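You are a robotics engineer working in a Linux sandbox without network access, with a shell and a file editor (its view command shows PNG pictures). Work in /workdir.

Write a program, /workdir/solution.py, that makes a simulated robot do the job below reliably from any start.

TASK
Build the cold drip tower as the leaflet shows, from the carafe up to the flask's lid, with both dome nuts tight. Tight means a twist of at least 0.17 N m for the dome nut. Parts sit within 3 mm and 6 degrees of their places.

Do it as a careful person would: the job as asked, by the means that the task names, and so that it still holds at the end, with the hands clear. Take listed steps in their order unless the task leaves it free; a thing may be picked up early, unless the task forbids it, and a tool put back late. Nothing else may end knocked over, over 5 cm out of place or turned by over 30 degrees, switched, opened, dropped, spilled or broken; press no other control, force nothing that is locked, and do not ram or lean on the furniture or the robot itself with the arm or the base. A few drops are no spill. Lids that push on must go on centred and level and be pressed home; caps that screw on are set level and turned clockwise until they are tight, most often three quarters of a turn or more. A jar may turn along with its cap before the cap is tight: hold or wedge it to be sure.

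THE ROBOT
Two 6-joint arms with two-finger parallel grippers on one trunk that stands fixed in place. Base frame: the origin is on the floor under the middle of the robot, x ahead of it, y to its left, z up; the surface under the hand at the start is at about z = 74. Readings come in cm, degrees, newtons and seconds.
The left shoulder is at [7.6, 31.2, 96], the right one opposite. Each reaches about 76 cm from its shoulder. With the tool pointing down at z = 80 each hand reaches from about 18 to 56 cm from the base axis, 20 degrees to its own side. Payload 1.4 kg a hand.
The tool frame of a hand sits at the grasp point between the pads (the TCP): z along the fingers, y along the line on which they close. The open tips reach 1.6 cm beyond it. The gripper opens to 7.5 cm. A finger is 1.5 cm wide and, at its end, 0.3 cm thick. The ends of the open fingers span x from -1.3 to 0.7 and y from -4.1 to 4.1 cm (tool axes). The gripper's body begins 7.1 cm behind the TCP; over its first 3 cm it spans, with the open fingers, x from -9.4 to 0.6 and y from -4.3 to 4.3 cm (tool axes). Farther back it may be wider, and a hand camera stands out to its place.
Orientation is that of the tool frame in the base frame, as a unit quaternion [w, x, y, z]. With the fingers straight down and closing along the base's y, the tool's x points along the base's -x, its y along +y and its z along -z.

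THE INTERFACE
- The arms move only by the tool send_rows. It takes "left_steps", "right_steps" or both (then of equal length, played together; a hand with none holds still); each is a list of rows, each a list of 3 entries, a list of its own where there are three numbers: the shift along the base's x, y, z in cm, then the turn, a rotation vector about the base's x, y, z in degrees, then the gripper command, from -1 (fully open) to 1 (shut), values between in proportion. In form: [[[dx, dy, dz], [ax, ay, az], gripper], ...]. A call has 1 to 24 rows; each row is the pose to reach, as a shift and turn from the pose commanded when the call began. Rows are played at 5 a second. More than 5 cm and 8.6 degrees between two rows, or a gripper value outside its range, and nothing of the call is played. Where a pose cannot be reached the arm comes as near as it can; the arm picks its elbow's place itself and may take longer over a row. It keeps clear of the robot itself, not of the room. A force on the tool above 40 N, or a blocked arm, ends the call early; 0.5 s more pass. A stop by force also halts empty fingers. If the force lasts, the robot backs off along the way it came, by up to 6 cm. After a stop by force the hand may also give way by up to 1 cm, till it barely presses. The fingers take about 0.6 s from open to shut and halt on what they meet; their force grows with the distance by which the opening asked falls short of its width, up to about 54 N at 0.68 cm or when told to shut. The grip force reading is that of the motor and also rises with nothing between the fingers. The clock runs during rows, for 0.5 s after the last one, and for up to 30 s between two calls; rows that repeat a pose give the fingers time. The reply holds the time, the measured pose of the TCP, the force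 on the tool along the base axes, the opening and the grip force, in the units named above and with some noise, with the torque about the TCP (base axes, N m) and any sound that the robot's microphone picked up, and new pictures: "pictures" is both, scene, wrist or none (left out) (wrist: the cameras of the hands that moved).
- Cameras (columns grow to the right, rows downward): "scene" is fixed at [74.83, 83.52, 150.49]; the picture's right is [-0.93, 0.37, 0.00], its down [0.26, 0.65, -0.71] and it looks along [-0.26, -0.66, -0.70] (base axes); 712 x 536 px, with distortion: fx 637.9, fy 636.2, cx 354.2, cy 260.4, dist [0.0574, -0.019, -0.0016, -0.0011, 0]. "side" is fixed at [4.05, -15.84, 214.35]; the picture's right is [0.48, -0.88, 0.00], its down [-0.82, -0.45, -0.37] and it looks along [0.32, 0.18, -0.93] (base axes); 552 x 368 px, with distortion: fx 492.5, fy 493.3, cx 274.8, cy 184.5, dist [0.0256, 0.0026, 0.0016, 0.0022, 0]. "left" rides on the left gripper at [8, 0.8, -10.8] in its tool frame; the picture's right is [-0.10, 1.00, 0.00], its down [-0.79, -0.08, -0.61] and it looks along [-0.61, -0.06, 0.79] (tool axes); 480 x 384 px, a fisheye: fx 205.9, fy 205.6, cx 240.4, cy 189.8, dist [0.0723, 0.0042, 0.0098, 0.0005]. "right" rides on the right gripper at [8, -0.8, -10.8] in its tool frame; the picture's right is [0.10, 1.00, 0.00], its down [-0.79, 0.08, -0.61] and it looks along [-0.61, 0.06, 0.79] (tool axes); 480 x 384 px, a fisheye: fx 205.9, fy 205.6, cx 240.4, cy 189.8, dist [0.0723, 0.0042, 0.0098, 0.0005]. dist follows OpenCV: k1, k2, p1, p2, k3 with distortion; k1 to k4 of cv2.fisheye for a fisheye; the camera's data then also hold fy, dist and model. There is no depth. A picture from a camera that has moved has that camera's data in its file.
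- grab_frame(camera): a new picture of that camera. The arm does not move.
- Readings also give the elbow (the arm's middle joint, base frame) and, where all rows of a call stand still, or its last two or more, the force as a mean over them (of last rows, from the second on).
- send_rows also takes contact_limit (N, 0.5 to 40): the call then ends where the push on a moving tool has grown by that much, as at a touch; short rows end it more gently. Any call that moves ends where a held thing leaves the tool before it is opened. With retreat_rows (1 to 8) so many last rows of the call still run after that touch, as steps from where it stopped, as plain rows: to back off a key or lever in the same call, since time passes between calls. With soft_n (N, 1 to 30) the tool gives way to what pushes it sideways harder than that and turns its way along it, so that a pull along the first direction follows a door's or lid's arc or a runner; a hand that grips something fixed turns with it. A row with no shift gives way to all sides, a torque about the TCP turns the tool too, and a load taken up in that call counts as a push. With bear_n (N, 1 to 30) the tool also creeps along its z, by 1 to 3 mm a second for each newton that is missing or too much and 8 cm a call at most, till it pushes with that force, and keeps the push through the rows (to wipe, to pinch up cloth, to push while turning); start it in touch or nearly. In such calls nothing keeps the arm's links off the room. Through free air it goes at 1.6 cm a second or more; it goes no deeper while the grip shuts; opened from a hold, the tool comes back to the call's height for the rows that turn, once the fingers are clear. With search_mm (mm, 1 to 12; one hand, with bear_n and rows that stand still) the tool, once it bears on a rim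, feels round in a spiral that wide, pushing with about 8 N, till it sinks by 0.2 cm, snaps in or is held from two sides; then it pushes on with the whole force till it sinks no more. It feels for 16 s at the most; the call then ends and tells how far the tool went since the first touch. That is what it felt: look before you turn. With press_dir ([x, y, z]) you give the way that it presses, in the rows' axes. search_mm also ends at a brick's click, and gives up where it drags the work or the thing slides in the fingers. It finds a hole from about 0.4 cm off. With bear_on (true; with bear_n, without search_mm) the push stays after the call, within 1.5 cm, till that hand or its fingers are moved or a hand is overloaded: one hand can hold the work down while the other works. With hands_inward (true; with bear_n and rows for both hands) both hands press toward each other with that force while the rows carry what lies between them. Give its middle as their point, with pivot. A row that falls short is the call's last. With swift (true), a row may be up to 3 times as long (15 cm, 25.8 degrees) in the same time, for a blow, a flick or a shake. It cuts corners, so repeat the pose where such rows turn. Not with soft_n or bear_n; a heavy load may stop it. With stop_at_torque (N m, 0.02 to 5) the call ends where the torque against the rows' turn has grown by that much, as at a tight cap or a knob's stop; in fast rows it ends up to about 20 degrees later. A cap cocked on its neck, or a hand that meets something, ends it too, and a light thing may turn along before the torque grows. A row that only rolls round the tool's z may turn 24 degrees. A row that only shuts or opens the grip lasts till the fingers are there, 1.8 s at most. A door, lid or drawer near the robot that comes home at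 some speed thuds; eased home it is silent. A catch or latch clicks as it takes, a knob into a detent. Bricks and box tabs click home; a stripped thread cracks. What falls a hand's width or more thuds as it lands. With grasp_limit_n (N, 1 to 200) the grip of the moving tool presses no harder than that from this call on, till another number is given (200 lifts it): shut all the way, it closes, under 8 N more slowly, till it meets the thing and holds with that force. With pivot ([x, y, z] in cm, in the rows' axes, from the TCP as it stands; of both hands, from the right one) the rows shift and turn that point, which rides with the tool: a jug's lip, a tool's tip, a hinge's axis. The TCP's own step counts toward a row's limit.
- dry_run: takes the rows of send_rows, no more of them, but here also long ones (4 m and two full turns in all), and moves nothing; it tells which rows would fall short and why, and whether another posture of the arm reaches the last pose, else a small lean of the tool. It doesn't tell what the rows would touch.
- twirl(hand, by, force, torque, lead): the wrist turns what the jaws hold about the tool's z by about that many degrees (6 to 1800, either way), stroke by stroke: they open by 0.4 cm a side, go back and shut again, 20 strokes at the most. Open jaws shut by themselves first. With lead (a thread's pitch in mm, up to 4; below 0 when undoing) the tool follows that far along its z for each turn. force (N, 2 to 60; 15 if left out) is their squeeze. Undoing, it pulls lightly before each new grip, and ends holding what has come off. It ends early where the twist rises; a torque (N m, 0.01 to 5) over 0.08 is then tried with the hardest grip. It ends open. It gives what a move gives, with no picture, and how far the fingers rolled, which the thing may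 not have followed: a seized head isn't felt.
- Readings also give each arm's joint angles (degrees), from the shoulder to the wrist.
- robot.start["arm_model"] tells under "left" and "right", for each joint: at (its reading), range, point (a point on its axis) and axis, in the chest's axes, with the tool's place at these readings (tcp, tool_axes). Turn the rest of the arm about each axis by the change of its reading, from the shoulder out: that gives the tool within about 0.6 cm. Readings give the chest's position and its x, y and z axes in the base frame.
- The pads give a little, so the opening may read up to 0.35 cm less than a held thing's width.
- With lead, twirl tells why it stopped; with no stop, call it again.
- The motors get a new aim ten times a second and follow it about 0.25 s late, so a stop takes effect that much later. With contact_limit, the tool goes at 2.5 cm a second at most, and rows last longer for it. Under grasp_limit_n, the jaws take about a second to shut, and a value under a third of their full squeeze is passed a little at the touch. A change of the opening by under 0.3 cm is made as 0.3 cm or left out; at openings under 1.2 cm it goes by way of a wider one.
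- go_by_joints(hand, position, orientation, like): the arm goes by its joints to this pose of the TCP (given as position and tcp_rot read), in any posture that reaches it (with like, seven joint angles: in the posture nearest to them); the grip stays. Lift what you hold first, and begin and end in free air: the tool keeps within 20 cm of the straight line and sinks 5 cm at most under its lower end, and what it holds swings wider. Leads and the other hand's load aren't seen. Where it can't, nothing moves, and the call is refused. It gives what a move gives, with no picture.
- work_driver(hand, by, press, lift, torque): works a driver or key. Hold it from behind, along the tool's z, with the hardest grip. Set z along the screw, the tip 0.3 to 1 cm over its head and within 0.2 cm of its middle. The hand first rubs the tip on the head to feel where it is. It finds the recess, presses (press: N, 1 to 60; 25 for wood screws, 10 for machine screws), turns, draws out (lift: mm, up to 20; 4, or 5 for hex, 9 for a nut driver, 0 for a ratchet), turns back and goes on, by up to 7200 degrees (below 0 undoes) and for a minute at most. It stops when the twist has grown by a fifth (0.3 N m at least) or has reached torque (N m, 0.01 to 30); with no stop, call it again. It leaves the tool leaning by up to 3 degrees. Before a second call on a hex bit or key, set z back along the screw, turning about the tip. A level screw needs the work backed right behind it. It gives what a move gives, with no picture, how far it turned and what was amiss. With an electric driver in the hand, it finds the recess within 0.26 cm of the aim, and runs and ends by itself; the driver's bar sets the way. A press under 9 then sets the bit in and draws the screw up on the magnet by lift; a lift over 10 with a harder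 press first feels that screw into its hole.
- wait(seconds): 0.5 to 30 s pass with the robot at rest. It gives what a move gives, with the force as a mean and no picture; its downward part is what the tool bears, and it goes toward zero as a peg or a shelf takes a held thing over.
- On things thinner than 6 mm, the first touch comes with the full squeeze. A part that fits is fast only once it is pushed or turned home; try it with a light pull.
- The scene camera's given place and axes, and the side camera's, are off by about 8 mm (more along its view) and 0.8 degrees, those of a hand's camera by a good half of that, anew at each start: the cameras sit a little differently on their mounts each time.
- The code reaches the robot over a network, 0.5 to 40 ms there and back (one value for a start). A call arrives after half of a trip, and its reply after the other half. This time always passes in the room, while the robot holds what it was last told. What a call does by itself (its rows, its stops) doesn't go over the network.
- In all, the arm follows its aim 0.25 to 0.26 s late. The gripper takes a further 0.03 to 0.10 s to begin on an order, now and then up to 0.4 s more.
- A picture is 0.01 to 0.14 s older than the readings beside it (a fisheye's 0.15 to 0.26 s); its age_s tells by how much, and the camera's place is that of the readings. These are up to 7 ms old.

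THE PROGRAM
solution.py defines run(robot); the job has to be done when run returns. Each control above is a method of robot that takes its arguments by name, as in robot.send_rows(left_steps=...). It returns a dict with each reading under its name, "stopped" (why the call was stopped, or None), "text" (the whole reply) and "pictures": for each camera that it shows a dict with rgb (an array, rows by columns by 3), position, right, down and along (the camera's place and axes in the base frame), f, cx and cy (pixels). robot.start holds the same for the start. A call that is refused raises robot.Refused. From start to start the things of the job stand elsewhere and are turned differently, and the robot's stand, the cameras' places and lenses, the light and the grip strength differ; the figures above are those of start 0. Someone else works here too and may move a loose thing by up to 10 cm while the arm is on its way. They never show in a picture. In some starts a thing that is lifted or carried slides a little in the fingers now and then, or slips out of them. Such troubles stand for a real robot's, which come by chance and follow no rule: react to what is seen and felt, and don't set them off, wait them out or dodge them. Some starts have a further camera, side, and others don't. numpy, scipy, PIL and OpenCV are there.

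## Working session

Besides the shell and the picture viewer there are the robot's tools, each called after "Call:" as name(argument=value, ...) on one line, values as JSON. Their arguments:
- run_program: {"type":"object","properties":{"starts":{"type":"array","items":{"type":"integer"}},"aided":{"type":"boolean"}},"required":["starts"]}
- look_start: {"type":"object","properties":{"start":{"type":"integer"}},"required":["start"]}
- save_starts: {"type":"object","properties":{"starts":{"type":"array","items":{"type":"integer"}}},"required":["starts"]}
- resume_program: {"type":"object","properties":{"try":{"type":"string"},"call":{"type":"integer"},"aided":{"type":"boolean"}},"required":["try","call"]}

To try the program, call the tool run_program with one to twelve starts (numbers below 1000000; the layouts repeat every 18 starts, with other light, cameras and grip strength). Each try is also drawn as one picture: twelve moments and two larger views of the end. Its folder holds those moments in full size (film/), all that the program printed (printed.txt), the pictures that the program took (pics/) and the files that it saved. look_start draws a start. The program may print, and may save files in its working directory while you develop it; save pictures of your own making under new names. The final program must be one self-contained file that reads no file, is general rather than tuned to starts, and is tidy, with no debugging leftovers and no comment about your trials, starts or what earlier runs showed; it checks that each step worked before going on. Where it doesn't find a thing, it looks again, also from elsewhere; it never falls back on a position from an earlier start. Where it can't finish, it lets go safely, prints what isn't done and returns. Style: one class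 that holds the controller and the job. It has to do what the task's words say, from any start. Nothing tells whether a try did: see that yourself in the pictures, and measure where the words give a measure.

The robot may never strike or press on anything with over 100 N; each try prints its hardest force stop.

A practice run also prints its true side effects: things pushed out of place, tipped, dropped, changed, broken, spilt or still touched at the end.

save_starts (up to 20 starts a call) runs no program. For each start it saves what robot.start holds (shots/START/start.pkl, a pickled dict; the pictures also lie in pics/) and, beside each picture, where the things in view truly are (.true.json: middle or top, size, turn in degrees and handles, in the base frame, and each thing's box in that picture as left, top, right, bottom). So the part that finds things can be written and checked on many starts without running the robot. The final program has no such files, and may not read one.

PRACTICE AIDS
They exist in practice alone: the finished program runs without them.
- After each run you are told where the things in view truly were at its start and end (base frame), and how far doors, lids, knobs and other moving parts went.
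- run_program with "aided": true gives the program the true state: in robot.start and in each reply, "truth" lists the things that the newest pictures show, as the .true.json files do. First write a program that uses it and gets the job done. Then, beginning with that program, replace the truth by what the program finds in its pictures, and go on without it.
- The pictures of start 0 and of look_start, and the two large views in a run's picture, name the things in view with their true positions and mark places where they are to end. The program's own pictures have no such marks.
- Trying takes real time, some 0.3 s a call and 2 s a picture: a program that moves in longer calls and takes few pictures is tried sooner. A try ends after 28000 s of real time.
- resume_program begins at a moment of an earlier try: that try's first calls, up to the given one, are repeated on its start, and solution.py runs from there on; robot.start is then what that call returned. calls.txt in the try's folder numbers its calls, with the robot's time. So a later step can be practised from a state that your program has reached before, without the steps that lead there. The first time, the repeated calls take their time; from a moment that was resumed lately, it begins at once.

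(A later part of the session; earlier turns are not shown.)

```bash
cd /workdir; sed -n 431,830p dev/job.py
```

```text
        """Goes to a true pose nearby. The command keeps its present lead over the soft joints, or takes this one."""
        target = twisted(self.aim(side, goal), self.lag(side) if lead is None else lead)
        self.follow(side, steps_between(self.command[side], target, stride, 3))

    def settle(self, side, goal, across, height):
        for _ in range(3):
            miss = twist_between(self.tool(side), goal)
            if norm(miss[:2]) > across or abs(miss[2]) > height or norm(miss[3:]) > 1.5:
                self.approach(side, goal)

    def wiggle(self, side, goal, lead, push, radius):
        """Bears down at a pose with this force and circles round it."""
        centre = twisted(self.aim(side, goal), lead + give(side, goal, -push * UP))
        swell = radius * np.array([0, 0.6, 1, 1, 1, 1, 1, 1, 0.8, 0.6, 0.3, 0])
        self.follow(side, steps_between(self.command[side], centre, 0.5, 3) + [shifted(centre, r * toward(70 * k)) for k, r in enumerate(swell)])

    def set_fingers(self, side, gap, **options):
        self.fingers[side] = float(np.clip(1 - 2 * gap / OPEN, -1, 1))
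        self.play({side: [self.command[side]]}, **options)

    def scene(self, *balls):
        errors = {side: self.errors[ARM_ERRORS[side]] for side in SIDES}
        return Record(balls=np.vstack([self.ridges, *balls]), room=self.room, errors=errors)

    def obstacles(self, side, *ignored):
        """All that this hand must keep off; without a side, the arms are left out."""
        balls = balls_of([t for t in self.things if not among(t, ignored) and not (side and t.holder == side)])
        return self.scene(balls, *[arm_balls(other, self.tool(other), self.gap(other)) for other in SIDES if side and other != side])

    def go(self, side, goal, gap, needed, stop_outside=False):
        """Takes the hand, and what it holds, to a pose by a route with this much room, if there is one; an empty hand takes
        this gap on the way. Into and out of narrow places it goes straight and slowly; it may stop before the last of them."""
        scene, load = self.obstacles(side), self.held(side)
        gaps = {self.gap(side), self.gap(side) if gap is None else gap}

        def room_at(T, widths=gaps):
            found = [clearances(side, T, width, scene, load) for width in widths]
            return min(room.min() for room, _ in found), found[0][1]

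        start = self.tool(side)
        first, last = way_out(start, lambda T: room_at(T, [self.gap(side)]), needed), way_out(goal, room_at, needed)
        route = find_route(first, last, room_at, needed, self.random)
        if route is None:
            return False
        legs = [(T, 2.2 if needed < ROUTE_GAP else 3.6 if load else 4.8) for T in route]
        legs += [(goal, 2.2)] * (pose_distance(last, goal) > 0 and not stop_outside)
        if pose_distance(start, first) > 0 and gap is not None:
            self.glide(side, [first], 2.2)
        elif pose_distance(start, first) > 0:
            legs.insert(0, (first, 2.2))
        if gap is not None:
            self.fingers[side] = 1 - 2 * gap / OPEN
        self.glide(side, *zip(*legs))
        return True

    def travel(self, side, goal, gap=None, stop_outside=False):
        """Goes to a pose with right of way: where no roomy route leads there, the other hand withdraws."""
        if not self.go(side, goal, gap, ROUTE_GAP, stop_outside):
            self.rest(OTHER[side], self.scene(arm_balls(side, goal, OPEN), self.obstacles(OTHER[side]).balls))
            if not any(self.go(side, goal, gap, needed, stop_outside) for needed in (ROUTE_GAP, TIGHT_GAP)):
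                raise RuntimeError(f'the {side} hand finds no free way')

    def rest(self, side, scene):
        """Takes a hand back to its own side, well away from what is in the scene."""
        places = [pose(tool_axes(azimuth * OUTWARD[side], tilt), [x, y * OUTWARD[side], z]) for x, y, z, azimuth, tilt in RESTS]
        places.sort(key=lambda T: -min(clearances(side, T, self.gap(side), scene)[0].min(), 2 * ROUTE_GAP))
        if not any(self.go(side, T, None, needed) for T, needed in itertools.product(places[:2], (ROUTE_GAP, TIGHT_GAP))):
            raise RuntimeError(f'the {side} hand finds no way back')

    def clear_of(self, side, T, scene):
        gaps, margin = clearances(side, T, self.gap(side), scene)
        return gaps.min() > ROUTE_GAP and margin > 2 * MARGIN_NEEDED

    def make_way(self, side, poses):
        """Takes the other hand out of the way of these poses."""
        scene = self.scene(*[arm_balls(side, T, OPEN) for T in poses])
        if clearances(OTHER[side], self.tool(OTHER[side]), self.gap(OTHER[side]), scene)[0].min() < ROUTE_GAP:
            self.rest(OTHER[side], scene)

    def viewpoint(self, side, spot, swerve, dip, distance, aside=0):
        """The pose from which a camera sees a spot past its fingers, looking so far round from the arm's line and down."""
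        bearing = heading(spot - SHOULDERS[side]) + swerve
        axes = tool_axes(bearing + aside, 73 - 0.93 * dip)
        eye = spot - distance * unit(toward(bearing) - np.tan(np.radians(dip)) * UP)
        return pose(axes, eye - axes @ self.mount[side][:3, 3])

    def survey_from(self, side, spot, swerve, how=OVERVIEW, thing=None):
        """Looks down on a part of the table, or a thing there, from above all that may stand there unseen, and past the robot's own stand."""
        side = OTHER[side] if self.held(side) else side
        scene, others = self.obstacles(None), [other for other in self.things if thing and other is not thing]
        ways = itertools.product((0, 15, -15, 30, -30), how.dips, how.distances)
        poses = [self.viewpoint(side, spot, swerve + more, dip, distance) for more, dip, distance in ways]
        for T in sorted(poses, key=lambda T: hidden(apply(T, self.mount[side][:3, 3]), spot[None], others)[0]):
            if T[2, 3] > TABLE + how.height and (T @ self.mount[side])[0, 3] > STAND_FRONT - 2.5 and self.clear_of(side, T, scene):
                self.make_way(side, [T])
                self.travel(side, T, OPEN)
                return self.look(side, without=thing)
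        return None

    def search(self, spot, view=None):
        """Looks for the missing parts, upright or fallen: round this spot first, then all over the table, and from more than one side."""
        if view:
            self.take_stock(view, spot, 16, KIT, tumbled=True)
        spots = [spot] + [thing.T[:3, 3] for thing in self.trays + self.tower[:1]]
        for (swerve, leniency), spot in itertools.product(((0, 0), (35, 0.07), (-35, 0.11)), spots):
            if not self.missing(sum(KIT, [])):
                return
            view = self.survey_from(nearer_side(spot), np.append(spot[:2], TABLE), swerve)
            if view:
                self.take_stock(view, spot, 28, KIT, least=FIND_QUALITY - leniency, tumbled=True)
        if self.missing(sum(KIT, [])):
            raise RuntimeError('cannot find: ' + ', '.join(self.missing(sum(KIT, []))))

    def watch(self, side, poses, spot, radius):
        """Posts the other hand where its camera sees a spot from the side, while this one works at these poses."""
        watcher, worker = OTHER[side], Record(T=poses[0], shape=hand_shape(side, round(self.gap(side), 1)))
        fixed = [thing for thing in self.things if not thing.holder]
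        scene = self.scene(balls_of(fixed), *[arm_balls(side, T, OPEN) for T in poses + [self.tool(side)]])
        first = unit(spot - apply(poses[0], self.mount[side][:3, 3]))

        def merit(T):
            eye = apply(T, self.mount[watcher][:3, 3])
            ray = unit(spot - eye)
            return norm(np.cross(ray, first)) * 22 / max(norm(spot - eye), 22) * (0.7 + 0.3 * min(-ray[2] / 0.3, 1))

        def openness(T):
            camera = T @ self.mount[watcher]
            across = unit(np.cross(spot - camera[:3, 3], UP))
            points = np.array([spot + radius * a * across + b * UP for a in (-1.1, 1.1) for b in (-0.5, 0.5, 1.5)])
            own = Record(T=T, shape=hand_shape(watcher, round(self.gap(watcher), 1)))
            framed = unit(points - camera[:3, 3]) @ camera[:3, 2] > 0.72
            return 0.2 + 0.8 * np.mean(framed & ~hidden(camera[:3, 3], points, fixed + [worker, own]))

        here = self.tool(watcher)
        posts = [(1.3 * merit(here) * openness(here), here) if self.clear_of(watcher, here, scene) else (0, None)]
        candidates = [self.viewpoint(watcher, spot, *how)
                      for how in itertools.product(range(-75, 76, 15), (8, 20, 32), (21, 25, 30, 36), (-25, 0, 25))]
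        for value, T in sorted(((merit(T), T) for T in candidates), key=lambda pair: -pair[0]):
            if value > max(worth for worth, _ in posts) and self.clear_of(watcher, T, scene):
                posts.append((value * openness(T), T))
        for _, T in sorted(posts, key=lambda pair: -pair[0])[:3]:
            if T is here or T is not None and self.go(watcher, T, None, ROUTE_GAP):
                return
        self.make_way(side, poses)

    # ------------------------------------------------------------ picking up

    def close_on(self, side, thing, how, grasp):
        """Comes down on a thing from the standoff, by what the camera shows, and takes it."""
        self.loosen(thing, spread_for(thing, 0.15, 0, 0, 1))
        thing.doubted = True
        if not self.look(side, thing).seen[0]:
            raise RuntimeError(f'the {thing.name} is not where it was')
        self.settle(side, standoff(thing, thing.T @ grasp), 0.3, 0.3 if thing.holder else 1.0)
        self.approach(side, 0.8 * thing.T @ grasp + 0.2 * standoff(thing, thing.T @ grasp), stride=1.2)
        if self.look(side, thing).seen[0] is False:
            raise RuntimeError(f'the {thing.name} has moved')
        self.settle(side, thing.T @ grasp, 0.15, 0.12)
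        self.touched.add(thing.name)
        self.set_fingers(side, how.width + 1.5 if how.inside else 0, grasp_limit_n=how.squeeze)
        if how is HANDLING['shelf'] and self.gap(side) > DEEP_GAP:
            self.set_fingers(side, how.opened)
            self.approach(side, shifted(self.tool(side), -0.35 * thing.T[:3, 2]))
            self.set_fingers(side, how.width + 1.5)
        self.drive({side: [self.command[side]] * 2})
        if abs(self.gap(side) - how.width) > (1.4 if thing.name == 'seal' else 0.8):
            self.set_fingers(side, how.opened)
            raise RuntimeError(f'the fingers missed the {thing.name}')
        thing.how, thing.width = how, self.gap(side)
        self.hand_over(thing, side)
        self.loosen(thing, spread_for(thing, 0.2, 0.15, 2.5) if thing.shape.round else spread_for(thing, 0.3, 0.25, 5, 3))

    def pick(self, plan):
        side, thing, how, grasp = plan.side, plan.thing, plan.how, plan.grasp
        self.make_way(side, [thing.T @ grasp, raised(thing.T @ grasp, 8)])
        self.travel(side, standoff(thing, thing.T @ grasp), how.opened)
        self.close_on(side, thing, how, grasp)
        thing.lay, thing.passes = thing.T, 0
        self.glide(side, [raised(self.tool(side), 4.5)], 1.5)
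        seen = self.look(side, thing).seen[0]
        if seen is False or seen is None and not thing.shape.round or not self.holding(side):
            self.glide(side, [raised(self.tool(side), -4.3)], 1.5)
            self.let_go(side, thing)
            raise RuntimeError(f'the {thing.name} is not in the hand as it should be')
        thing.doubted = False

    def pass_over(self, thing, meeting):
        """Holds a part up to the other hand, which takes it in the way that its step calls for."""
        giver, taker, held, how = thing.holder, OTHER[thing.holder], thing.how, HANDLING[thing.name]
        thing.passes += 1
        self.make_way(giver, [meeting.place @ inverse(thing.grip)])
        self.travel(giver, meeting.place @ inverse(thing.grip))
        if not any(self.go(taker, parting(standoff(thing, thing.T @ meeting.grasp)), how.opened, needed) for needed in (ROUTE_GAP, TIGHT_GAP)):
            raise RuntimeError(f'the {taker} hand finds no way to the {thing.name}')
        for side in SIDES:
            self.loosen_arm(side, 3 * WANDER)
        try:
            self.inspect(giver, thing)
            self.glide(taker, [standoff(thing, thing.T @ meeting.grasp)], 1.5)
            self.close_on(taker, thing, how, meeting.grasp)
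        finally:
            if thing.holder == giver and pose_distance(self.tool(taker), thing.T @ meeting.grasp) < 9:
                above = standoff(thing, thing.T @ meeting.grasp)
                self.glide(taker, [above, parting(above)], 1.5)
        self.open_fingers(giver, held.released)
        self.glide(giver, [parting(self.tool(giver))], 1.5)
        thing.doubted, thing.passes = self.look(taker, thing).seen[0] is False, 0

    def holding(self, side):
        """Whether the fingers still stand as they did on what they took."""
        thing = self.held(side)
        if thing.how.inside:
            return self.gap(side) < thing.how.width + 1.1
        return abs(self.gap(side) - thing.width) < (1.0 if thing.name == 'seal' else 0.6)

    def spots(self, thing):
        return spots_for(thing, [other for other in self.things if other is not thing], self.trays, self.holders)

    def plan_roundabout(self, thing, options, sides, step, to_beat):
        """The better of setting a part down on the way and of passing it to the other hand, if either beats this comfort."""
        scene = self.obstacles(None, thing)
        plans = [plan_relay(options, self.spots(thing), sides, step, scene)]
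        awkward = [option for option in options if option.how.depth or option.how is SHELF_END]
        if awkward and (plans[0].worst < 0.7 or awkward[0].how.depth) and not (thing.holder and thing.passes > 1):
            plans.append(plan_pass(awkward[:16], sides, step, scene))
        best = max(plans, key=lambda plan: plan.worst + 0.3 * (plan is not plans[0] and thing.shape.round))
        return best if best.worst > max(to_beat, 0) else None

    def plan_from_table(self, step):
        """The best way to take a part for this step: straight to its place, or else in a roundabout way."""
        spare = [(thing, self.obstacles(None, thing)) for thing in self.things if thing.name == step.name and not among(thing, self.tower)]
        sides = sides_for(step, spare[0][1])
        plan = max((plan_transfer(grasps_on(thing, [HANDLING[step.name]] * (not fallen(thing)), sides, scene), step, scene)
                    for thing, scene in spare), key=lambda plan: plan.score)
        for thing, scene in spare:
            if plan.worst < 0.7:
                options = grasps_on(thing, makeshifts(thing), SIDES, self.obstacles(None) if fallen(thing) else scene)
                plan = self.plan_roundabout(thing, options, sides, step, plan.worst + 0.15) or plan
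        return plan

    def plan_from_hand(self, thing, step):
        """The same for a part that is held, as it now sits in the fingers."""
        side, scene = thing.holder, self.obstacles(None, thing)
        sides, proper = sides_for(step, scene), thing.how is HANDLING[step.name]
        shaky = thing.how.depth or thing.name == 'shelf' and self.gap(side) > DEEP_GAP + 0.25
        option = Record(thing=thing, how=thing.how, side=side, grasp=inverse(thing.grip), picking=3.0, dislike=0.0)
        plan = plan_transfer([option] * (side in sides), step, scene)
        if shaky or plan.worst < (0.2 if proper else 0.7):
            plan = self.plan_roundabout(thing, [option], sides, step, 0 if shaky else plan.worst + 0.15) or plan
        return plan

    def rake(self):
        """Draws a shelf that lies too far off onto the ribs. False if there is none that can be drawn."""
        for shelf in [thing for thing in self.things if thing.name == 'shelf' and not among(thing, self.tower)]:
            rake = plan_rake(shelf, self.trays[1], self.obstacles(None, shelf))
            if rake:
                grasp = inverse(shelf.T) @ rake.T
                self.make_way(rake.side, [rake.T, shifted(rake.T, rake.pull)])
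                self.travel(rake.side, raised(rake.T, 3.5), 0)
                shelf.doubted = True
                if self.look(rake.side, shelf).seen[0]:
                    self.settle(rake.side, shelf.T @ grasp, 0.4, 0.2)
                    self.approach(rake.side, shifted(shelf.T @ grasp, rake.pull), stride=0.6)
                    self.glide(rake.side, [shifted(self.tool(rake.side), 3.5 * UP - unit(rake.pull))], 1.5)
                    shelf.T = shifted(shelf.T, rake.pull - unit(rake.pull))
                self.find_again(shelf)
                return True
        return False

    def fetch(self, step):
        """Gets the part for a step into a hand that can finish the step, and gives it."""
        for _ in range(9):
            thing = self.held('left') or self.held('right')
            if thing:
                self.draw_out(thing, step)
            plan = self.plan_from_hand(thing, step) if thing else self.plan_from_table(step)
            if plan.worst < 0.35 and not thing and step.name == 'shelf' and self.rake():
                continue
            if plan.worst <= 0 and not thing:
                break
            if plan.worst <= 0:
                self.put_down(thing)
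            elif not thing:
                self.pick(plan)
            elif plan.aside:
                self.stand(thing, plan.aside)
            elif plan.meeting:
                self.pass_over(thing, plan.meeting)
            else:
                return thing
        for thing in self.things:
            thing.doubted |= thing.name == step.name and not among(thing, self.tower)
        raise RuntimeError(f'no hand can take the {step.name} to its place')

    def bring(self, thing, step):
        """Carries a held part to above the place of a step. Gives the tool's poses from there down to the place and away."""
        side = thing.holder
        score, T = seat_pose(side, thing, thing.how, thing.grip, step, self.obstacles(None, thing))
        if score < 0:
            raise RuntimeError(f'the {thing.name} cannot be brought to its place')
        poses = [hovering(step, T, height) for height in (step.entry, step.entry + 3, 0)] + leaving(thing, thing.how, T)
        self.make_way(side, poses)
        self.travel(side, hovering(step, T, step.entry + 2), stop_outside=True)
        return poses

    def put_down(self, thing):
        """Gets rid of a held part that can't be brought to its place: upright on the handiest spot, or else as and where it lay."""
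        side, scene = thing.holder, self.obstacles(None, thing)
        steps = steps_aside(thing.name, self.spots(thing)[:30], (0, 12, -12, 24, -24))
        scores = [min(seat_pose(side, thing, thing.how, thing.grip, step, scene)[0], 1) for step in steps]
        if max(scores, default=-1) >= 0:
            return self.stand(thing, steps[np.argmax(scores)])
        self.make_way(side, [thing.lay @ inverse(thing.grip)])
        self.travel(side, raised(thing.lay @ inverse(thing.grip), 4.5))
        self.look(side, thing)
        self.approach(side, thing.lay @ inverse(thing.grip), stride=0.6)
        self.let_go(side, thing)
        self.forget(thing)
        self.refuted.append(thing)
        raise RuntimeError(f'the {thing.name} has to be taken in another way')

    def stand(self, thing, step):
        """Stands a held part on a free spot."""
        side = thing.holder
        self.bring(thing, step)
        for height in (3.5, 1.0, 0.4, -0.15):
            self.look(side, thing)
            self.check_grip(side, thing, step)
            self.approach(side, self.above(thing, step, height), stride=0.5 if height < 1 else 1.0)
        self.let_go(side, thing)
        thing.T = twisted(thing.T, self.misfit(thing, step.support.T))
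        self.loosen(thing, spread_for(thing, 0.5, 0.2, 3, 4))
        thing.doubted = not self.look(side, thing).seen[0]

    # ------------------------------------------------------------ putting in place

    def misfit(self, thing, place):
        """The twist, about the thing's origin, that takes it to a place."""
        twist = twist_between(thing.T, place)
        twist[3:] = swing(thing.T[:3, 2], place[:3, 2])
        if not thing.shape.round:
            twist[5] = wrap(heading(place[:3, 0]) - heading(thing.T[:3, 0]), 180)
        return twist

    def height(self, thing, step):
        return thing.T[2, 3] - place_of(step)[2, 3]

    def above(self, thing, step, height):
        """The tool's pose that has a held thing so high over its place."""
        return hovering(step, twisted(thing.T, self.misfit(thing, place_of(step))) @ inverse(thing.grip), height)

    def check_grip(self, side, thing, step):
        """Makes sure that a thing is still held, and in a way in which it can be put in its place."""
        if not self.holding(side):
            raise RuntimeError(f'the {thing.name} has left the fingers')
        stations = [(self.above(thing, step, height), self.gap(side)) for height in (step.entry + 2, step.entry, step.short)]
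        if ease(side, stations, self.obstacles(None, thing)) < -0.3 or norm(twist_between(self.tool(side), stations[0][0])[3:]) > 16:
            raise RuntimeError(f'the {thing.name} has turned in the fingers')

    def inspect(self, side, thing, *supports):
        """Looks at a thing, and at what it goes on, with both cameras."""
        if thing.holder and not self.holding(side):
            raise RuntimeError(f'the {thing.name} has left the fingers')
        seen = list(zip(*(self.look(camera, *supports, thing).seen for camera in (side, OTHER[side]))))
        for one, results in zip((*supports, thing), seen):
            if False in results and True not in results:
                one.doubted = True
                raise RuntimeError(f'the {one.name} is not to be seen where it should be')

    def seat(self, side, thing, step):
        poses = self.bring(thing, step)
        self.watch(side, poses, place_of(step)[:3, 3] + step.entry * UP, thing.shape.radius if thing.shape.round else 7)
        self.loosen(thing, spread_for(thing, 0.15, 0.15, 2, 1.5))
        self.inspect(side, thing, step.support)
        for attempt in range(3):
            self.line_up(side, thing, step)
            lead = self.lag(side)
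            if self.sink(side, thing, step, lead):
                if thing.how.press:
                    self.press(side, self.tool(side), thing.how.press, lead)
                return self.approach(side, self.tool(side), lead)
        raise RuntimeError(f'the {thing.name} does not go in')

    def draw_out(self, thing, step):
        """Lifts a held part straight out of the seat, or off the rods, if it is in or on them."""
        *aside, depth = self.misfit(thing, place_of(step))[:3]
        if norm(aside) < 2 and -1 < -depth < step.entry + 0.5:
            self.glide(thing.holder, [raised(self.tool(thing.holder), step.entry + 2 + depth)], 1.5)

    def line_up(self, side, thing, step):
        """Comes down on the mouth of the seat in short legs, each of which makes up for what the cameras show."""
        self.draw_out(thing, step)
        self.check_grip(side, thing, step)
        self.glide(side, [self.above(thing, step, step.entry + height) for height in (2.2, 1.5)], 2.2)
        self.inspect(side, thing, step.support)
        for height in (0.7, 0.5, 0.4, 0.35):
            self.check_grip(side, thing, step)
            self.approach(side, self.above(thing, step, step.entry + height))
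            self.inspect(side, thing, step.support)
            miss = twist_between(thing.T, self.above(thing, step, step.entry + height) @ thing.grip)
```

```bash
cd /workdir; sed -n 831,1240p dev/job.py
```

```text
            if norm(miss[:2]) < 0.1 and norm(miss[3:]) < 1.5 and height - miss[2] < 0.9:
                break

    def sink(self, side, thing, step, lead):
        """Lets a thing down into its seat. False if it sticks on the way."""
        height, stalls = self.height(thing, step), 0
        while stalls < 3:
            if stalls:
                self.wiggle(side, self.above(thing, step, height), lead, 1.5 + 1.5 * stalls, 0.1 + 0.15 * stalls)
            else:
                goal = max(step.entry - 0.7 if height > step.entry - 0.3 else height - 4, step.short - 0.7, -0.3)
                self.approach(side, self.above(thing, step, goal), lead, 0.5)
            self.loosen(thing, spread_of(0.08, 0.1, 1.5))
            self.inspect(side, thing, step.support)
            before, height = height, self.height(thing, step)
            if height < step.short + 0.15 or stalls and height < step.short + np.clip(0.4 * (step.entry - step.short), 0.25, 0.6):
                return True
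            stalls = 0 if before - height > 0.3 else stalls + 1
        return False

    def press(self, side, T, force, lead):
        """Bears down at a true pose with this force, or with what the joints' range allows, and eases off again."""
        ramp = [twisted(leaning_on(side, self.aim(side, T), -newtons * UP), lead * [1, 1, 0, 1, 1, 1])
                for newtons in np.linspace(0, force, 2 + int(force / 2))]
        ramp = list(itertools.takewhile(lambda A: posture(side, A) and posture(side, A).margin > 1, ramp))
        self.play({side: steps_through([self.command[side]] + ramp + ramp[-1:] * 3 + ramp[::-2], 2.0, 4)})

    def press_home(self, side, seal, step):
        """Presses the seal home with the fingertips: first across its middle, then on the side that stays high."""
        force = 13.0
        for _ in range(8):
            before, slope = self.height(seal, step), (step.support.T[:3, 2] - seal.T[:3, 2]) * [1, 1, 0]
            lean = np.degrees(norm(slope))
            if before < 0.2 and lean < 3.5:
                return
            offset, gap = (1.7 * unit(slope), 0.0) if lean > 4 or lean > 2 and before < 0.6 else (np.zeros(3), 3.0)
            point = apply(seal.T, seal.shape.height * UP + offset @ seal.T[:3, :3])
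            comfort, T = pressing_pose(side, point, gap, force, self.obstacles(None, seal))
            if comfort < 0:
                break
            self.watch(side, [T, raised(T, 3), leaning_on(side, T, -force * UP)], point, seal.shape.radius)
            self.travel(side, raised(T, 1.5), gap)
            self.inspect(side, seal, step.support)
            self.settle(side, raised(T, 0.5), 0.12, 0.3)
            lead = self.lag(side)
            self.press(side, raised(T, -before / 2), force, lead)
            self.approach(side, raised(T, 2.0), lead)
            seal.T = twisted(seal.T, self.misfit(seal, place_of(step)) / 2)
            self.loosen(seal, spread_of(0.1, 0.1 + before / 2, 5))
            self.inspect(side, seal, step.support)
            force = min(force + (2 if before - self.height(seal, step) > 0.5 else 5), HARDEST_PRESS)
        raise RuntimeError('the seal does not go home')

    def swing_round(self, side, nut, step, tilt, azimuth, push, **options):
        """Swings the hand round a nut to this azimuth, bearing down with this force, once the fingers have opened or shut."""
        for _ in range(2):
            begin = azimuth_of(self.tool(side)), 180 - lean_of(self.tool(side))
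            goals = swing_poses(side, raised(place_of(step), self.height(nut, step)), begin, (azimuth, tilt))
            rows = [reachable(side, twisted(self.aim(side, raised(T, SAG)), give(side, T, -push * UP)), self.spare) for T in goals]
            cut = self.play({side: [self.command[side]] + rows + rows[-1:]}, swift=True, **options)
            if push and self.gap(side) < nut.how.width - 0.7:
                raise RuntimeError('the fingers have slid off the nut')
            if not cut or 'force' in cut or 'blocked' in cut:
                break
        if cut:
            raise RuntimeError(cut)

    def centre_on(self, side, nut, step, stroke):
        """Sets the open fingers round a nut for a stroke; after a large correction it looks once more."""
        for _ in range(3):
            if self.look(side, step.support, nut).seen[1] is False:
                nut.doubted = True
                raise RuntimeError('the nut has come off its rod')
            goal = turning_pose(raised(place_of(step), self.height(nut, step)), stroke.first, stroke.tilt)
            miss = norm(goal[:3, 3] - self.tool(side)[:3, 3])
            self.settle(side, goal, 0.2, 0.2)
            if miss < 0.6:
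                return

    def screw(self, side, nut, step):
        """Turns a nut down stroke by stroke, until it takes more than the twist that is asked for. Ends with the fingers off it."""
        scene, place = self.obstacles(None, nut), place_of(step)
        stroke = widest_stroke(side, place, scene)
        self.make_way(side, [turning_pose(place, a, stroke.tilt) for a in np.linspace(stroke.first, stroke.last, 7)])
        begin, tilt = azimuth_of(self.tool(side)), 180 - lean_of(self.tool(side))
        end, twists, idle = min([begin] + free_swing(side, place, tilt, np.arange(begin, stroke.last, -5), scene)), [], []
        self.hand_over(nut, None)
        try:
            for _ in range(5400 // max(stroke.span, 60)):
                begin, low = azimuth_of(self.tool(side)), self.height(nut, step) < 0.25
                self.fingers[side] = 1.0
                for azimuth in np.linspace(begin, end, 2 + int(low * abs(begin - end) / 38))[1:]:
                    self.swing_round(side, nut, step, tilt, azimuth, 1.5, grasp_limit_n=200 if low else nut.how.squeeze)
                    (twists if low else idle).append(self.reply[side + '_torque'][2])
                    self.note_stroke(side, nut, step, None)
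                    if np.median(([0] * 3 + twists)[-3:]) - np.median(idle or [0.05]) > NUT_TORQUE + 0.05:
                        return
                self.fingers[side], tilt, end = 1 - 2 * nut.how.opened / OPEN, stroke.tilt, stroke.last
                self.swing_round(side, nut, step, tilt, stroke.first, 0)
                self.loosen(nut, spread_of(0.03, 0.06, 0.5))
                self.centre_on(side, nut, step, stroke)
            raise RuntimeError('the nut does not get tight')
        finally:
            self.fingers[side] = 1 - 2 * nut.how.released / OPEN
            self.swing_round(side, nut, step, tilt, np.clip(azimuth_of(self.tool(side)), *np.percentile([stroke.first, end], [30, 70])), 0)

    def open_fingers(self, side, gap):
        for _ in range(3):
            if abs(self.gap(side) - gap) > 0.4:
                self.set_fingers(side, gap)

    def let_go(self, side, thing):
        self.hand_over(thing, None)
        self.open_fingers(side, thing.how.released)
        self.glide(side, leaving(thing, thing.how, self.tool(side)), 2.0)

    def check_seat(self, side, thing, step):
        """Looks at a thing that has been let go, to see that it is over its place."""
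        thing.T = twisted(thing.T, self.misfit(thing, raised(place_of(step), step.short * (thing.name == 'seal'))) / 2)
        window = spread_for(thing, 0.12, 0.15 + abs(self.height(thing, step)) / 2, 1.5, 1)
        self.loosen(thing, window)
        seen = [self.sight(self.look(camera, step.support, without=thing), thing, window) for camera in (side, OTHER[side])]
        miss = self.misfit(thing, place_of(step))
        thing.doubted = True not in seen and not within(thing, step.support)
        if thing.doubted or norm(miss[:2]) > 0.4 or norm(miss[3:]) > (12 if thing.name == 'seal' else 5):
            raise RuntimeError(f'the {thing.name} does not sit in its place')

    def in_seat(self, step):
        """The part that stands in the seat of this step, if one does."""
        for thing in self.things:
            miss = self.misfit(thing, place_of(step))
            unfinished = step.short + 0.4 if thing.name in ('nut', 'seal') else step.leeway
            if thing.name == step.name and not thing.holder and norm(miss[:2]) < 0.4 and -unfinished <= miss[2] < 0.6:
                return thing if norm(miss[3:]) < (15 if thing.name == 'seal' else 5) else None
        return None

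    def add_part(self, step):
        """Does one step of the leaflet, or what is left of it."""
        thing = self.in_seat(step)
        if thing is None:
            thing = self.fetch(step)
            side = thing.holder
            self.seat(side, thing, step)
        else:
            side = min(sides_for(step, self.obstacles(None, thing)), key=lambda side: norm(self.tool(side)[:3, 3] - thing.T[:3, 3]))
        if thing.name == 'nut':
            if not thing.holder:
                self.reach_nut(side, thing, step)
            self.screw(side, thing, step)
        if thing.holder or thing.name == 'nut':
            self.let_go(side, thing)
            self.check_seat(side, thing, step)
        if thing.name == 'seal':
            self.press_home(side, thing, step)
        if self.height(thing, step) > step.leeway:
            thing.doubted = True
            raise RuntimeError(f'the {thing.name} is not down in its place')
        self.tower.append(thing)

    def reach_nut(self, side, nut, step):
        """Brings the open fingers round a nut that sits on its rod."""
        stroke = widest_stroke(side, place_of(step), self.obstacles(None, nut))
        T = turning_pose(nut.T, stroke.first, stroke.tilt)
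        nut.how = HANDLING['nut']
        self.make_way(side, [T, raised(T, 4)])
        self.travel(side, raised(T, 3.5), nut.how.opened)
        self.centre_on(side, nut, step, stroke)

    # ------------------------------------------------------------ setting things right

    def find_again(self, thing):
        """Looks for a thing that may have moved or turned over: where it was, then round there, then all over the table."""
        spot = middle_of(thing)
        window = spread_for(thing, 0.8, 0.8, 10, 5) if spot[2] > TABLE + 6 or thing.name == 'shelf' else spread_for(thing, 0.6, 0.3, 6)
        self.loosen(thing, window)
        view = self.survey_from(nearer_side(spot), spot, 0, CLOSE_UP, thing)
        seen = view and self.sight(view, thing, window) and thing.share > SURE_SHARE
        self.forget(thing)
        if seen and thing.name in TUMBLES and spot[2] < TABLE + 6:
            options = self.candidates(view, thing.name, middle_of(thing), 2.5, True)
            seen = not options or options[0].quality < FIND_QUALITY or options[0].thing.T[:3, 2] @ thing.T[:3, 2] > 0.85
        if seen:
            self.things.append(thing)
            thing.doubted = False
        else:
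            self.refuted.append(thing)
            self.search(spot, view)

    def fit_tower(self, view, T, window):
        """Lays the outline of the tower's frame on a picture, beginning with the base at T."""
        parts = [inverse(self.tower[0].T) @ thing.T for thing in self.tower]
        others = [thing for thing in self.blockers(None) if not among(thing, self.tower)]

        def outline_at(T):
            built = [body(thing.name, T @ part) for thing, part in zip(self.tower, parts)]
            return joined([carried(part, seen_outline(view, thing, others + [other for other in built if other is not thing], 4.5))
                           for thing, part in zip(built, parts) if thing.name in ('base', 'shelf', 'spacer')])

        return fit(view, T, window + self.camera_doubt(view, T[:3, 3]), outline_at)

    def find_tower(self):
        """Finds the base anew, with all that is built on it."""
        base = self.tower[0]
        for swerve, side in itertools.product((0, 30, -30), SIDES):
            view = self.survey_from(side, base.T[:3, 3], swerve, varied(OVERVIEW, height=32))
            if view is None:
                continue
            known, self.things = self.things, [thing for thing in self.things if not among(thing, self.tower)]
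            starts, self.things = [option.thing.T for option in self.candidates(view, 'base', base.T[:3, 3], 15, False)[:3]], known
            starts = [twisted(base.T, self.misfit(base, T)) for T in starts]
            starts += [shifted(base.T, [x, y, 0]) for x, y in itertools.product((0, -3, 3), repeat=2)] * (len(self.tower) > 1)
            fits = [self.fit_tower(view, T, spread_of(1.2, 0.1, 0.3, 9)) for T in starts]
            best = max(filter(None, fits), key=lambda fit: fit.share * fit.tint, default=None)
            best = best and self.fit_tower(view, best.T, spread_of(0.3, 0.1, 0.3, 2))
            if best and best.share > SURE_SHARE:
                motion = pose(yaw(heading(best.T[:3, 0]) - heading(base.T[:3, 0])) @ base.T[:3, :3], [*best.T[:2, 3], base.T[2, 3]]) @ inverse(base.T)
                for thing in self.tower:
                    thing.T, thing.doubted = motion @ thing.T, False
                self.loosen_tower(0.5, 1.5)
                self.sight(view, base)
                return
        raise RuntimeError('cannot find the base')

    def lose(self, side, thing):
        """Frees a thing that has slid or fallen out of the fingers, and expects it right below them."""
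        self.hand_over(thing, None)
        self.set_fingers(side, thing.how.opened)
        step = next_step(self.tower)
        floor = place_of(step)[2, 3] if norm(self.misfit(thing, place_of(step))[:2]) < 1.5 else self.floor_under(thing.name, thing.T[:3, 3])
        thing.T[2, 3], thing.doubted = min(floor, thing.T[2, 3]), True

    def recover(self):
        """Lets go of what is not properly held, and finds again what has left its known place."""
        for side in SIDES:
            thing = self.held(side)
            if thing and not self.holding(side):
                self.lose(side, thing)
            elif thing and thing.doubted:
                self.loosen(thing, SLIP)
                thing.doubted = not self.look(side, thing).seen[0]
        if self.tower[0].doubted:
            self.find_tower()
        self.search(self.tower[0].T[:3, 3])
        for _ in range(10):
            doubted = [thing for thing in self.things if thing.doubted and not thing.holder and not among(thing, self.tower)]
            if doubted:
                self.find_again(doubted[0])

    def persist(self, task, *arguments):
        """Does a task; after each trouble it takes stock and goes at it again."""
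        for attempt in range(7):
            try:
                self.recover()
                return task(*arguments)
            except (RuntimeError, self.robot.Refused) as trouble:
                self.note(trouble)
                last = trouble
        raise RuntimeError(last)

    def note(self, trouble):
        print('Trying again:', trouble)

    # ------------------------------------------------------------ bringing the base within reach

    def move_base(self):
        """Slides the base by its rods to where the hands can reach all of the tower. False if it is best left where it stands."""
        base = self.tower[0]
        choice = choose_site(base, [thing for thing in self.things if thing is not base], self.trays, self.scene)
        if choice is None:
            return False
        site, holds = choice
        self.make_way('left', [backed(rod_pose('left', base.T, holds['left']), distance) for distance in (0, 5)])
        for side in SIDES:
            self.travel(side, backed(rod_pose(side, base.T, holds[side]), 4), ROD_OPENING)
        for distance, side in itertools.product((1.0, 0.0), SIDES):
            if self.look(side, base).seen[0] is False:
                base.doubted = True
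                raise RuntimeError('the base is not where it was')
            self.settle(side, backed(rod_pose(side, base.T, holds[side]), distance), 0.2, 0.5)
        try:
            self.set_both_fingers(0, grasp_limit_n=200)
            if not all(0.3 < self.gap(side) < 1.9 for side in SIDES):
                raise RuntimeError('the fingers missed the rods')
            self.slide(base, site, holds)
        finally:
            base.doubted = True
            self.set_both_fingers(ROD_OPENING)
            self.drive({side: eased_steps([T, raised(backed(T, 4), 1)], 2.0) for side, T in self.command.items()})
        return True

    def set_both_fingers(self, gap, **options):
        self.fingers = dict.fromkeys(SIDES, 1 - 2 * gap / OPEN)
        self.drive({side: [self.command[side]] * 3 for side in SIDES}, **options)

    def slide(self, base, site, holds):
        """Takes much of the base's weight with both hands, slides it to the site, and lets it down without strain."""
        leads = {side: self.lag(side) for side in SIDES}

        def move(stages):
            cut = self.play({side: [twisted(lifting(side, self.aim(side, rod_pose(side, T, holds[side])), share * self.lift), leads[side])
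                                    for T, share in stages + stages[-1:]] for side in SIDES})
            rods = [np.array([T[:3, 3] * [1, 1, 0] for T in poses])
                    for poses in zip(*((rod_pose(side, base.T, holds[side]), self.tool(side)) for side in SIDES))]
            (middle, span), (new_middle, new_span) = ((pair.mean(0), pair[0] - pair[1]) for pair in rods)
            base.T = shifted(about(middle, swing(span, new_span)) @ base.T, new_middle - middle)
            self.note_carry(holds)
            if cut:
                self.lift *= 0.85
                raise RuntimeError(cut)

        move([(base.T, share) for share in (0.25, 0.5, 0.75, 1)])
        move([(T, 1) for T in steps_between(base.T, site, 0.6, 2.5)])
        move([(T, 1) for T in steps_between(site, twisted(site, np.clip(twist_between(base.T, site), -SLIDE_LEAD, SLIDE_LEAD)), 0.5, 2)])
        move([(base.T, share) for share in (1, 0.7, 0.4, 0)])

    # ------------------------------------------------------------ the whole job

    def calibrate(self, view):
        self.cast[view.side] = table_chroma(view)
        view.tone[..., 1:] -= self.cast[view.side]
        self.mount[view.side] = fit_mount(view, self.mount[view.side], self.gap(view.side))
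        view.eye = self.tool(view.side) @ self.mount[view.side]

    def survey(self):
        """Finds the base and the trays from above the rods, then the parts on each tray."""
        self.drive({side: eased_steps([T, pose(tool_axes(0, 25), [*T[:2, 3], 106])], 4.0) for side, T in self.command.items()})
        for count, (x, y, azimuth, tilt) in enumerate(LOOKOUTS):
            goals = {side: pose(tool_axes(azimuth * sign, tilt), [x, 5 + y * sign, 106]) for side, sign in OUTWARD.items()}
            self.drive({side: eased_steps([self.command[side], T], 4.0) + [T] for side, T in goals.items()})
            for side in SIDES:
                view = self.view(side)
                if count == 0:
                    self.calibrate(view)
                for thing in self.things:
                    self.sight(view, thing)
                if self.missing(['base']):
                    self.find(view, ['base'], np.array([50, 6]), 26)
                if not any(tray.T[1, 3] * OUTWARD[side] > 0 for tray in self.trays):
                    self.find(view, ['tray'], np.array([48, 5 + 30 * OUTWARD[side]]), 24, TRAY_QUALITY)
            if self.things and len(self.trays) == 2:
                break
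        else:
            raise RuntimeError('cannot find the base and the two trays')
        self.tower = self.things[:1]
        self.trays.sort(key=lambda tray: -tray.T[1, 3])
        self.arrange([])
        for swerve, (k, side) in itertools.product((0, 25), enumerate(SIDES)):
            view = self.survey_from(side, self.trays[k].T[:3, 3], swerve * OUTWARD[side])
            if view and not swerve:
                self.find_tray(view, k)
            if view:
                self.take_stock(view, self.trays[k].T[:3, 3] + [3, 0, 0], 22, LAID_OUT[side])
                self.sight(view, self.trays[k])
        self.search(self.trays[1].T[:3, 3] + [12, 0, 0])
        self.holders = [(thing.name, thing.T) for thing in self.things if thing.name in HOLDERS and not fallen(thing)]
        self.arrange(self.things)

    def find_tray(self, view, k):
        """Finds a tray anew from above. The shelves hide the right one's far rim, so the spacers on its pegs tell its pose best."""
        centre = self.trays[k].T[:3, 3]
        spacers = [option.thing for option in self.candidates(view, 'spacer', centre, 22, False) if option.quality > FIND_QUALITY] if k else []
        self.loosen(self.trays[k], spread_of(1, 0, 0, 2))
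        if not self.arrange(spacers):
            self.find(view, ['tray'], centre, 13, TRAY_QUALITY)
            if len(self.trays) > 2:
                self.trays[k] = self.trays.pop()
            self.arrange([])

    def arrange(self, things):
        """Works out where the leaflet, the wall and the ridges are. True if two spacers among these things show the right tray's pose."""
        feet = [thing.T[:3, 3] * [1, 1, 0] for thing in things if thing.name == 'spacer']
        pairs = [(a, b) for a, b in itertools.permutations(feet, 2) if abs(norm(b - a) - PEG_SPAN) < 0.8 and abs(heading(b - a) - 90) < 15]
        for a, b in pairs[:1]:
            self.trays[1].T = pose(yaw(heading(b - a)), (a + b) / 2 + TABLE * UP) @ pose(None, [0, PEG_ROW, 0])
        self.room, self.ridges = room_round(self.trays[1]), ridges_of(self.trays, self.holders)
        return bool(pairs)

    def free_hand(self, side):
        thing = self.held(side)
        if thing and not self.holding(side):
            self.lose(side, thing)
        elif thing:
            self.draw_out(thing, next_step(self.tower))
            self.put_down(thing)

    def withdraw(self):
        """Stands down whatever is still held, and takes both hands well away from the tower."""
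        for task, side in itertools.product((self.free_hand, lambda side: self.rest(side, self.obstacles(side))), SIDES):
            try:
                task(side)
            except (RuntimeError, self.robot.Refused) as trouble:
                print(f'Withdrawing the {side} hand:', trouble)

    def build(self):
        try:
            self.survey()
            for _ in range(3 * (len(self.tower) == 1)):
                if not self.persist(self.move_base):
                    break
            while len(self.tower) <= len(LEAFLET):
                self.persist(self.add_part, next_step(self.tower))
            print('The tower is built.')
        except (RuntimeError, self.robot.Refused) as trouble:
            print(f'Stopped: {trouble}. Not done:', ', '.join(name for name, *_ in LEAFLET[max(len(self.tower) - 1, 0):]))
        self.withdraw()
```

```bash
cd /workdir/dev; cat o1.py o6.py; grep -n "NAMES" dv.py | head -3; ls ../runs | tail -30; ls ../runs/055_start55 | grep state; nproc
```

```text
import os; os.environ['OMP_NUM_THREADS']=os.environ['OPENBLAS_NUM_THREADS']='1'
from debug import *
import sys
def desc(p):
    if p.worst<=0: return f'NONE {p.worst:.2f}'
    T=p.thing.T@p.grasp
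    return f'{p.side} az {azimuth_of(T):.0f} tilt {180-lean_of(T):.0f} depth {p.how.depth} worst {p.worst:.2f} picking {p.picking:.2f} '+('END ' if p.how is SHELF_END else '')+(f'aside {p.aside.support.T[:3,3]} {p.aside.leans[1]}' if p.aside else '')+(f'meet {p.meeting.place[:3,3]} lean {lean_of(p.meeting.place):.0f}' if p.meeting else '')
if __name__=='__main__':
  for path in sys.argv[1:]:
    b=offline('/workdir/runs/'+path+'.pkl')
    step=next_step(b.tower); t=time.time()
    p=b.plan_from_table(step)
    print(path,step.name,[x.T[:3,3] for x in b.things if x.name==step.name and not among(x,b.tower)],desc(p),'%.1fs'%(time.time()-t))
# o6.py state run name frames... : tumbled candidates
from o1 import *
import show
def cands(b,run,i,name,top=4,reach=28,centre=None):
    v=show.frame(run,i); f=v.f_
    b.reply={**b.reply,**f['read']}
    x=[x for x in f['truth'] or [] if dv.NAMES.get(x['name'])==name]
    x=max(x,key=lambda x:x['tilt']) if x else None
    c=np.array(x['centre']) if x else centre
    b.things=[t for t in v.B if not (t.name==name and (t.holder or t.T[2,3]<80) and (name not in('nut','spacer') or c is not None and norm(middle_of(t)-c)<6))]
    b.hand=lambda side:Record(T=f['tools'][side],shape=hand_shape(side,round(b.gap(side),1)))
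    b.refuted=[]
    t=time.time(); o=sorted(b.candidates(v,name,c,reach,True),key=lambda o:-o.quality)
    print(run,i,name,x and (x['centre'],x['tilt']),'%.1fs'%(time.time()-t))
    for k in o[:top]: print('    q %.2f'%k.quality,'err',middle_of(k.thing)-c,'lean %.0f hd %.0f'%(lean_of(k.thing.T),heading(k.thing.T[:3,2])))
    return v,o
if __name__=='__main__':
    b=offline('/workdir/runs/'+sys.argv[1]+'.pkl')
    for i in sys.argv[4:]: cands(b,sys.argv[2],int(i),sys.argv[3],centre=np.array([37.5,41.1,77.3]))
7:NAMES={'drip tower base':'base','small carafe':'carafe','drip collar':'collar','tower shelf':'shelf','spacer tube':'spacer','grounds beaker':'beaker','stem filter':'filter','spreader dish':'dish','drip valve':'valve','flask seal':'seal','water flask':'flask','flask lid':'lid','dome nut':'nut'}
16:    for t in [t for t in truth if t['name'] in NAMES]:
17:        b=body(NAMES[t['name']],pose(yaw(t['yaw']),np.array(t['centre'])-[0,0,t['size'][2]/2])); b.tilt=t['tilt']
050_start43
051_start38
051_start39
051_start41
051_start42
051_start44
051_start45
051_start47
051_start49
051_start50
051_start52
051_start53
051_start61
052_start3
053_start50
054_start50
055_start54
055_start55
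055_start56
055_start59
055_start64
055_start66
055_start67
055_start68
055_start69
055_start70
055_start79
056_start79
057_start79
058_start67
state_0.pkl
state_1.pkl
state_2.pkl
state_3.pkl
state_4.pkl
state_5.pkl
state_6.pkl
state_7.pkl
state_survey.pkl
state_t1.pkl
state_t2.pkl
state_t3.pkl
state_t4.pkl
state_t5.pkl
state_t6.pkl
state_t7.pkl
state_t8.pkl
2
```

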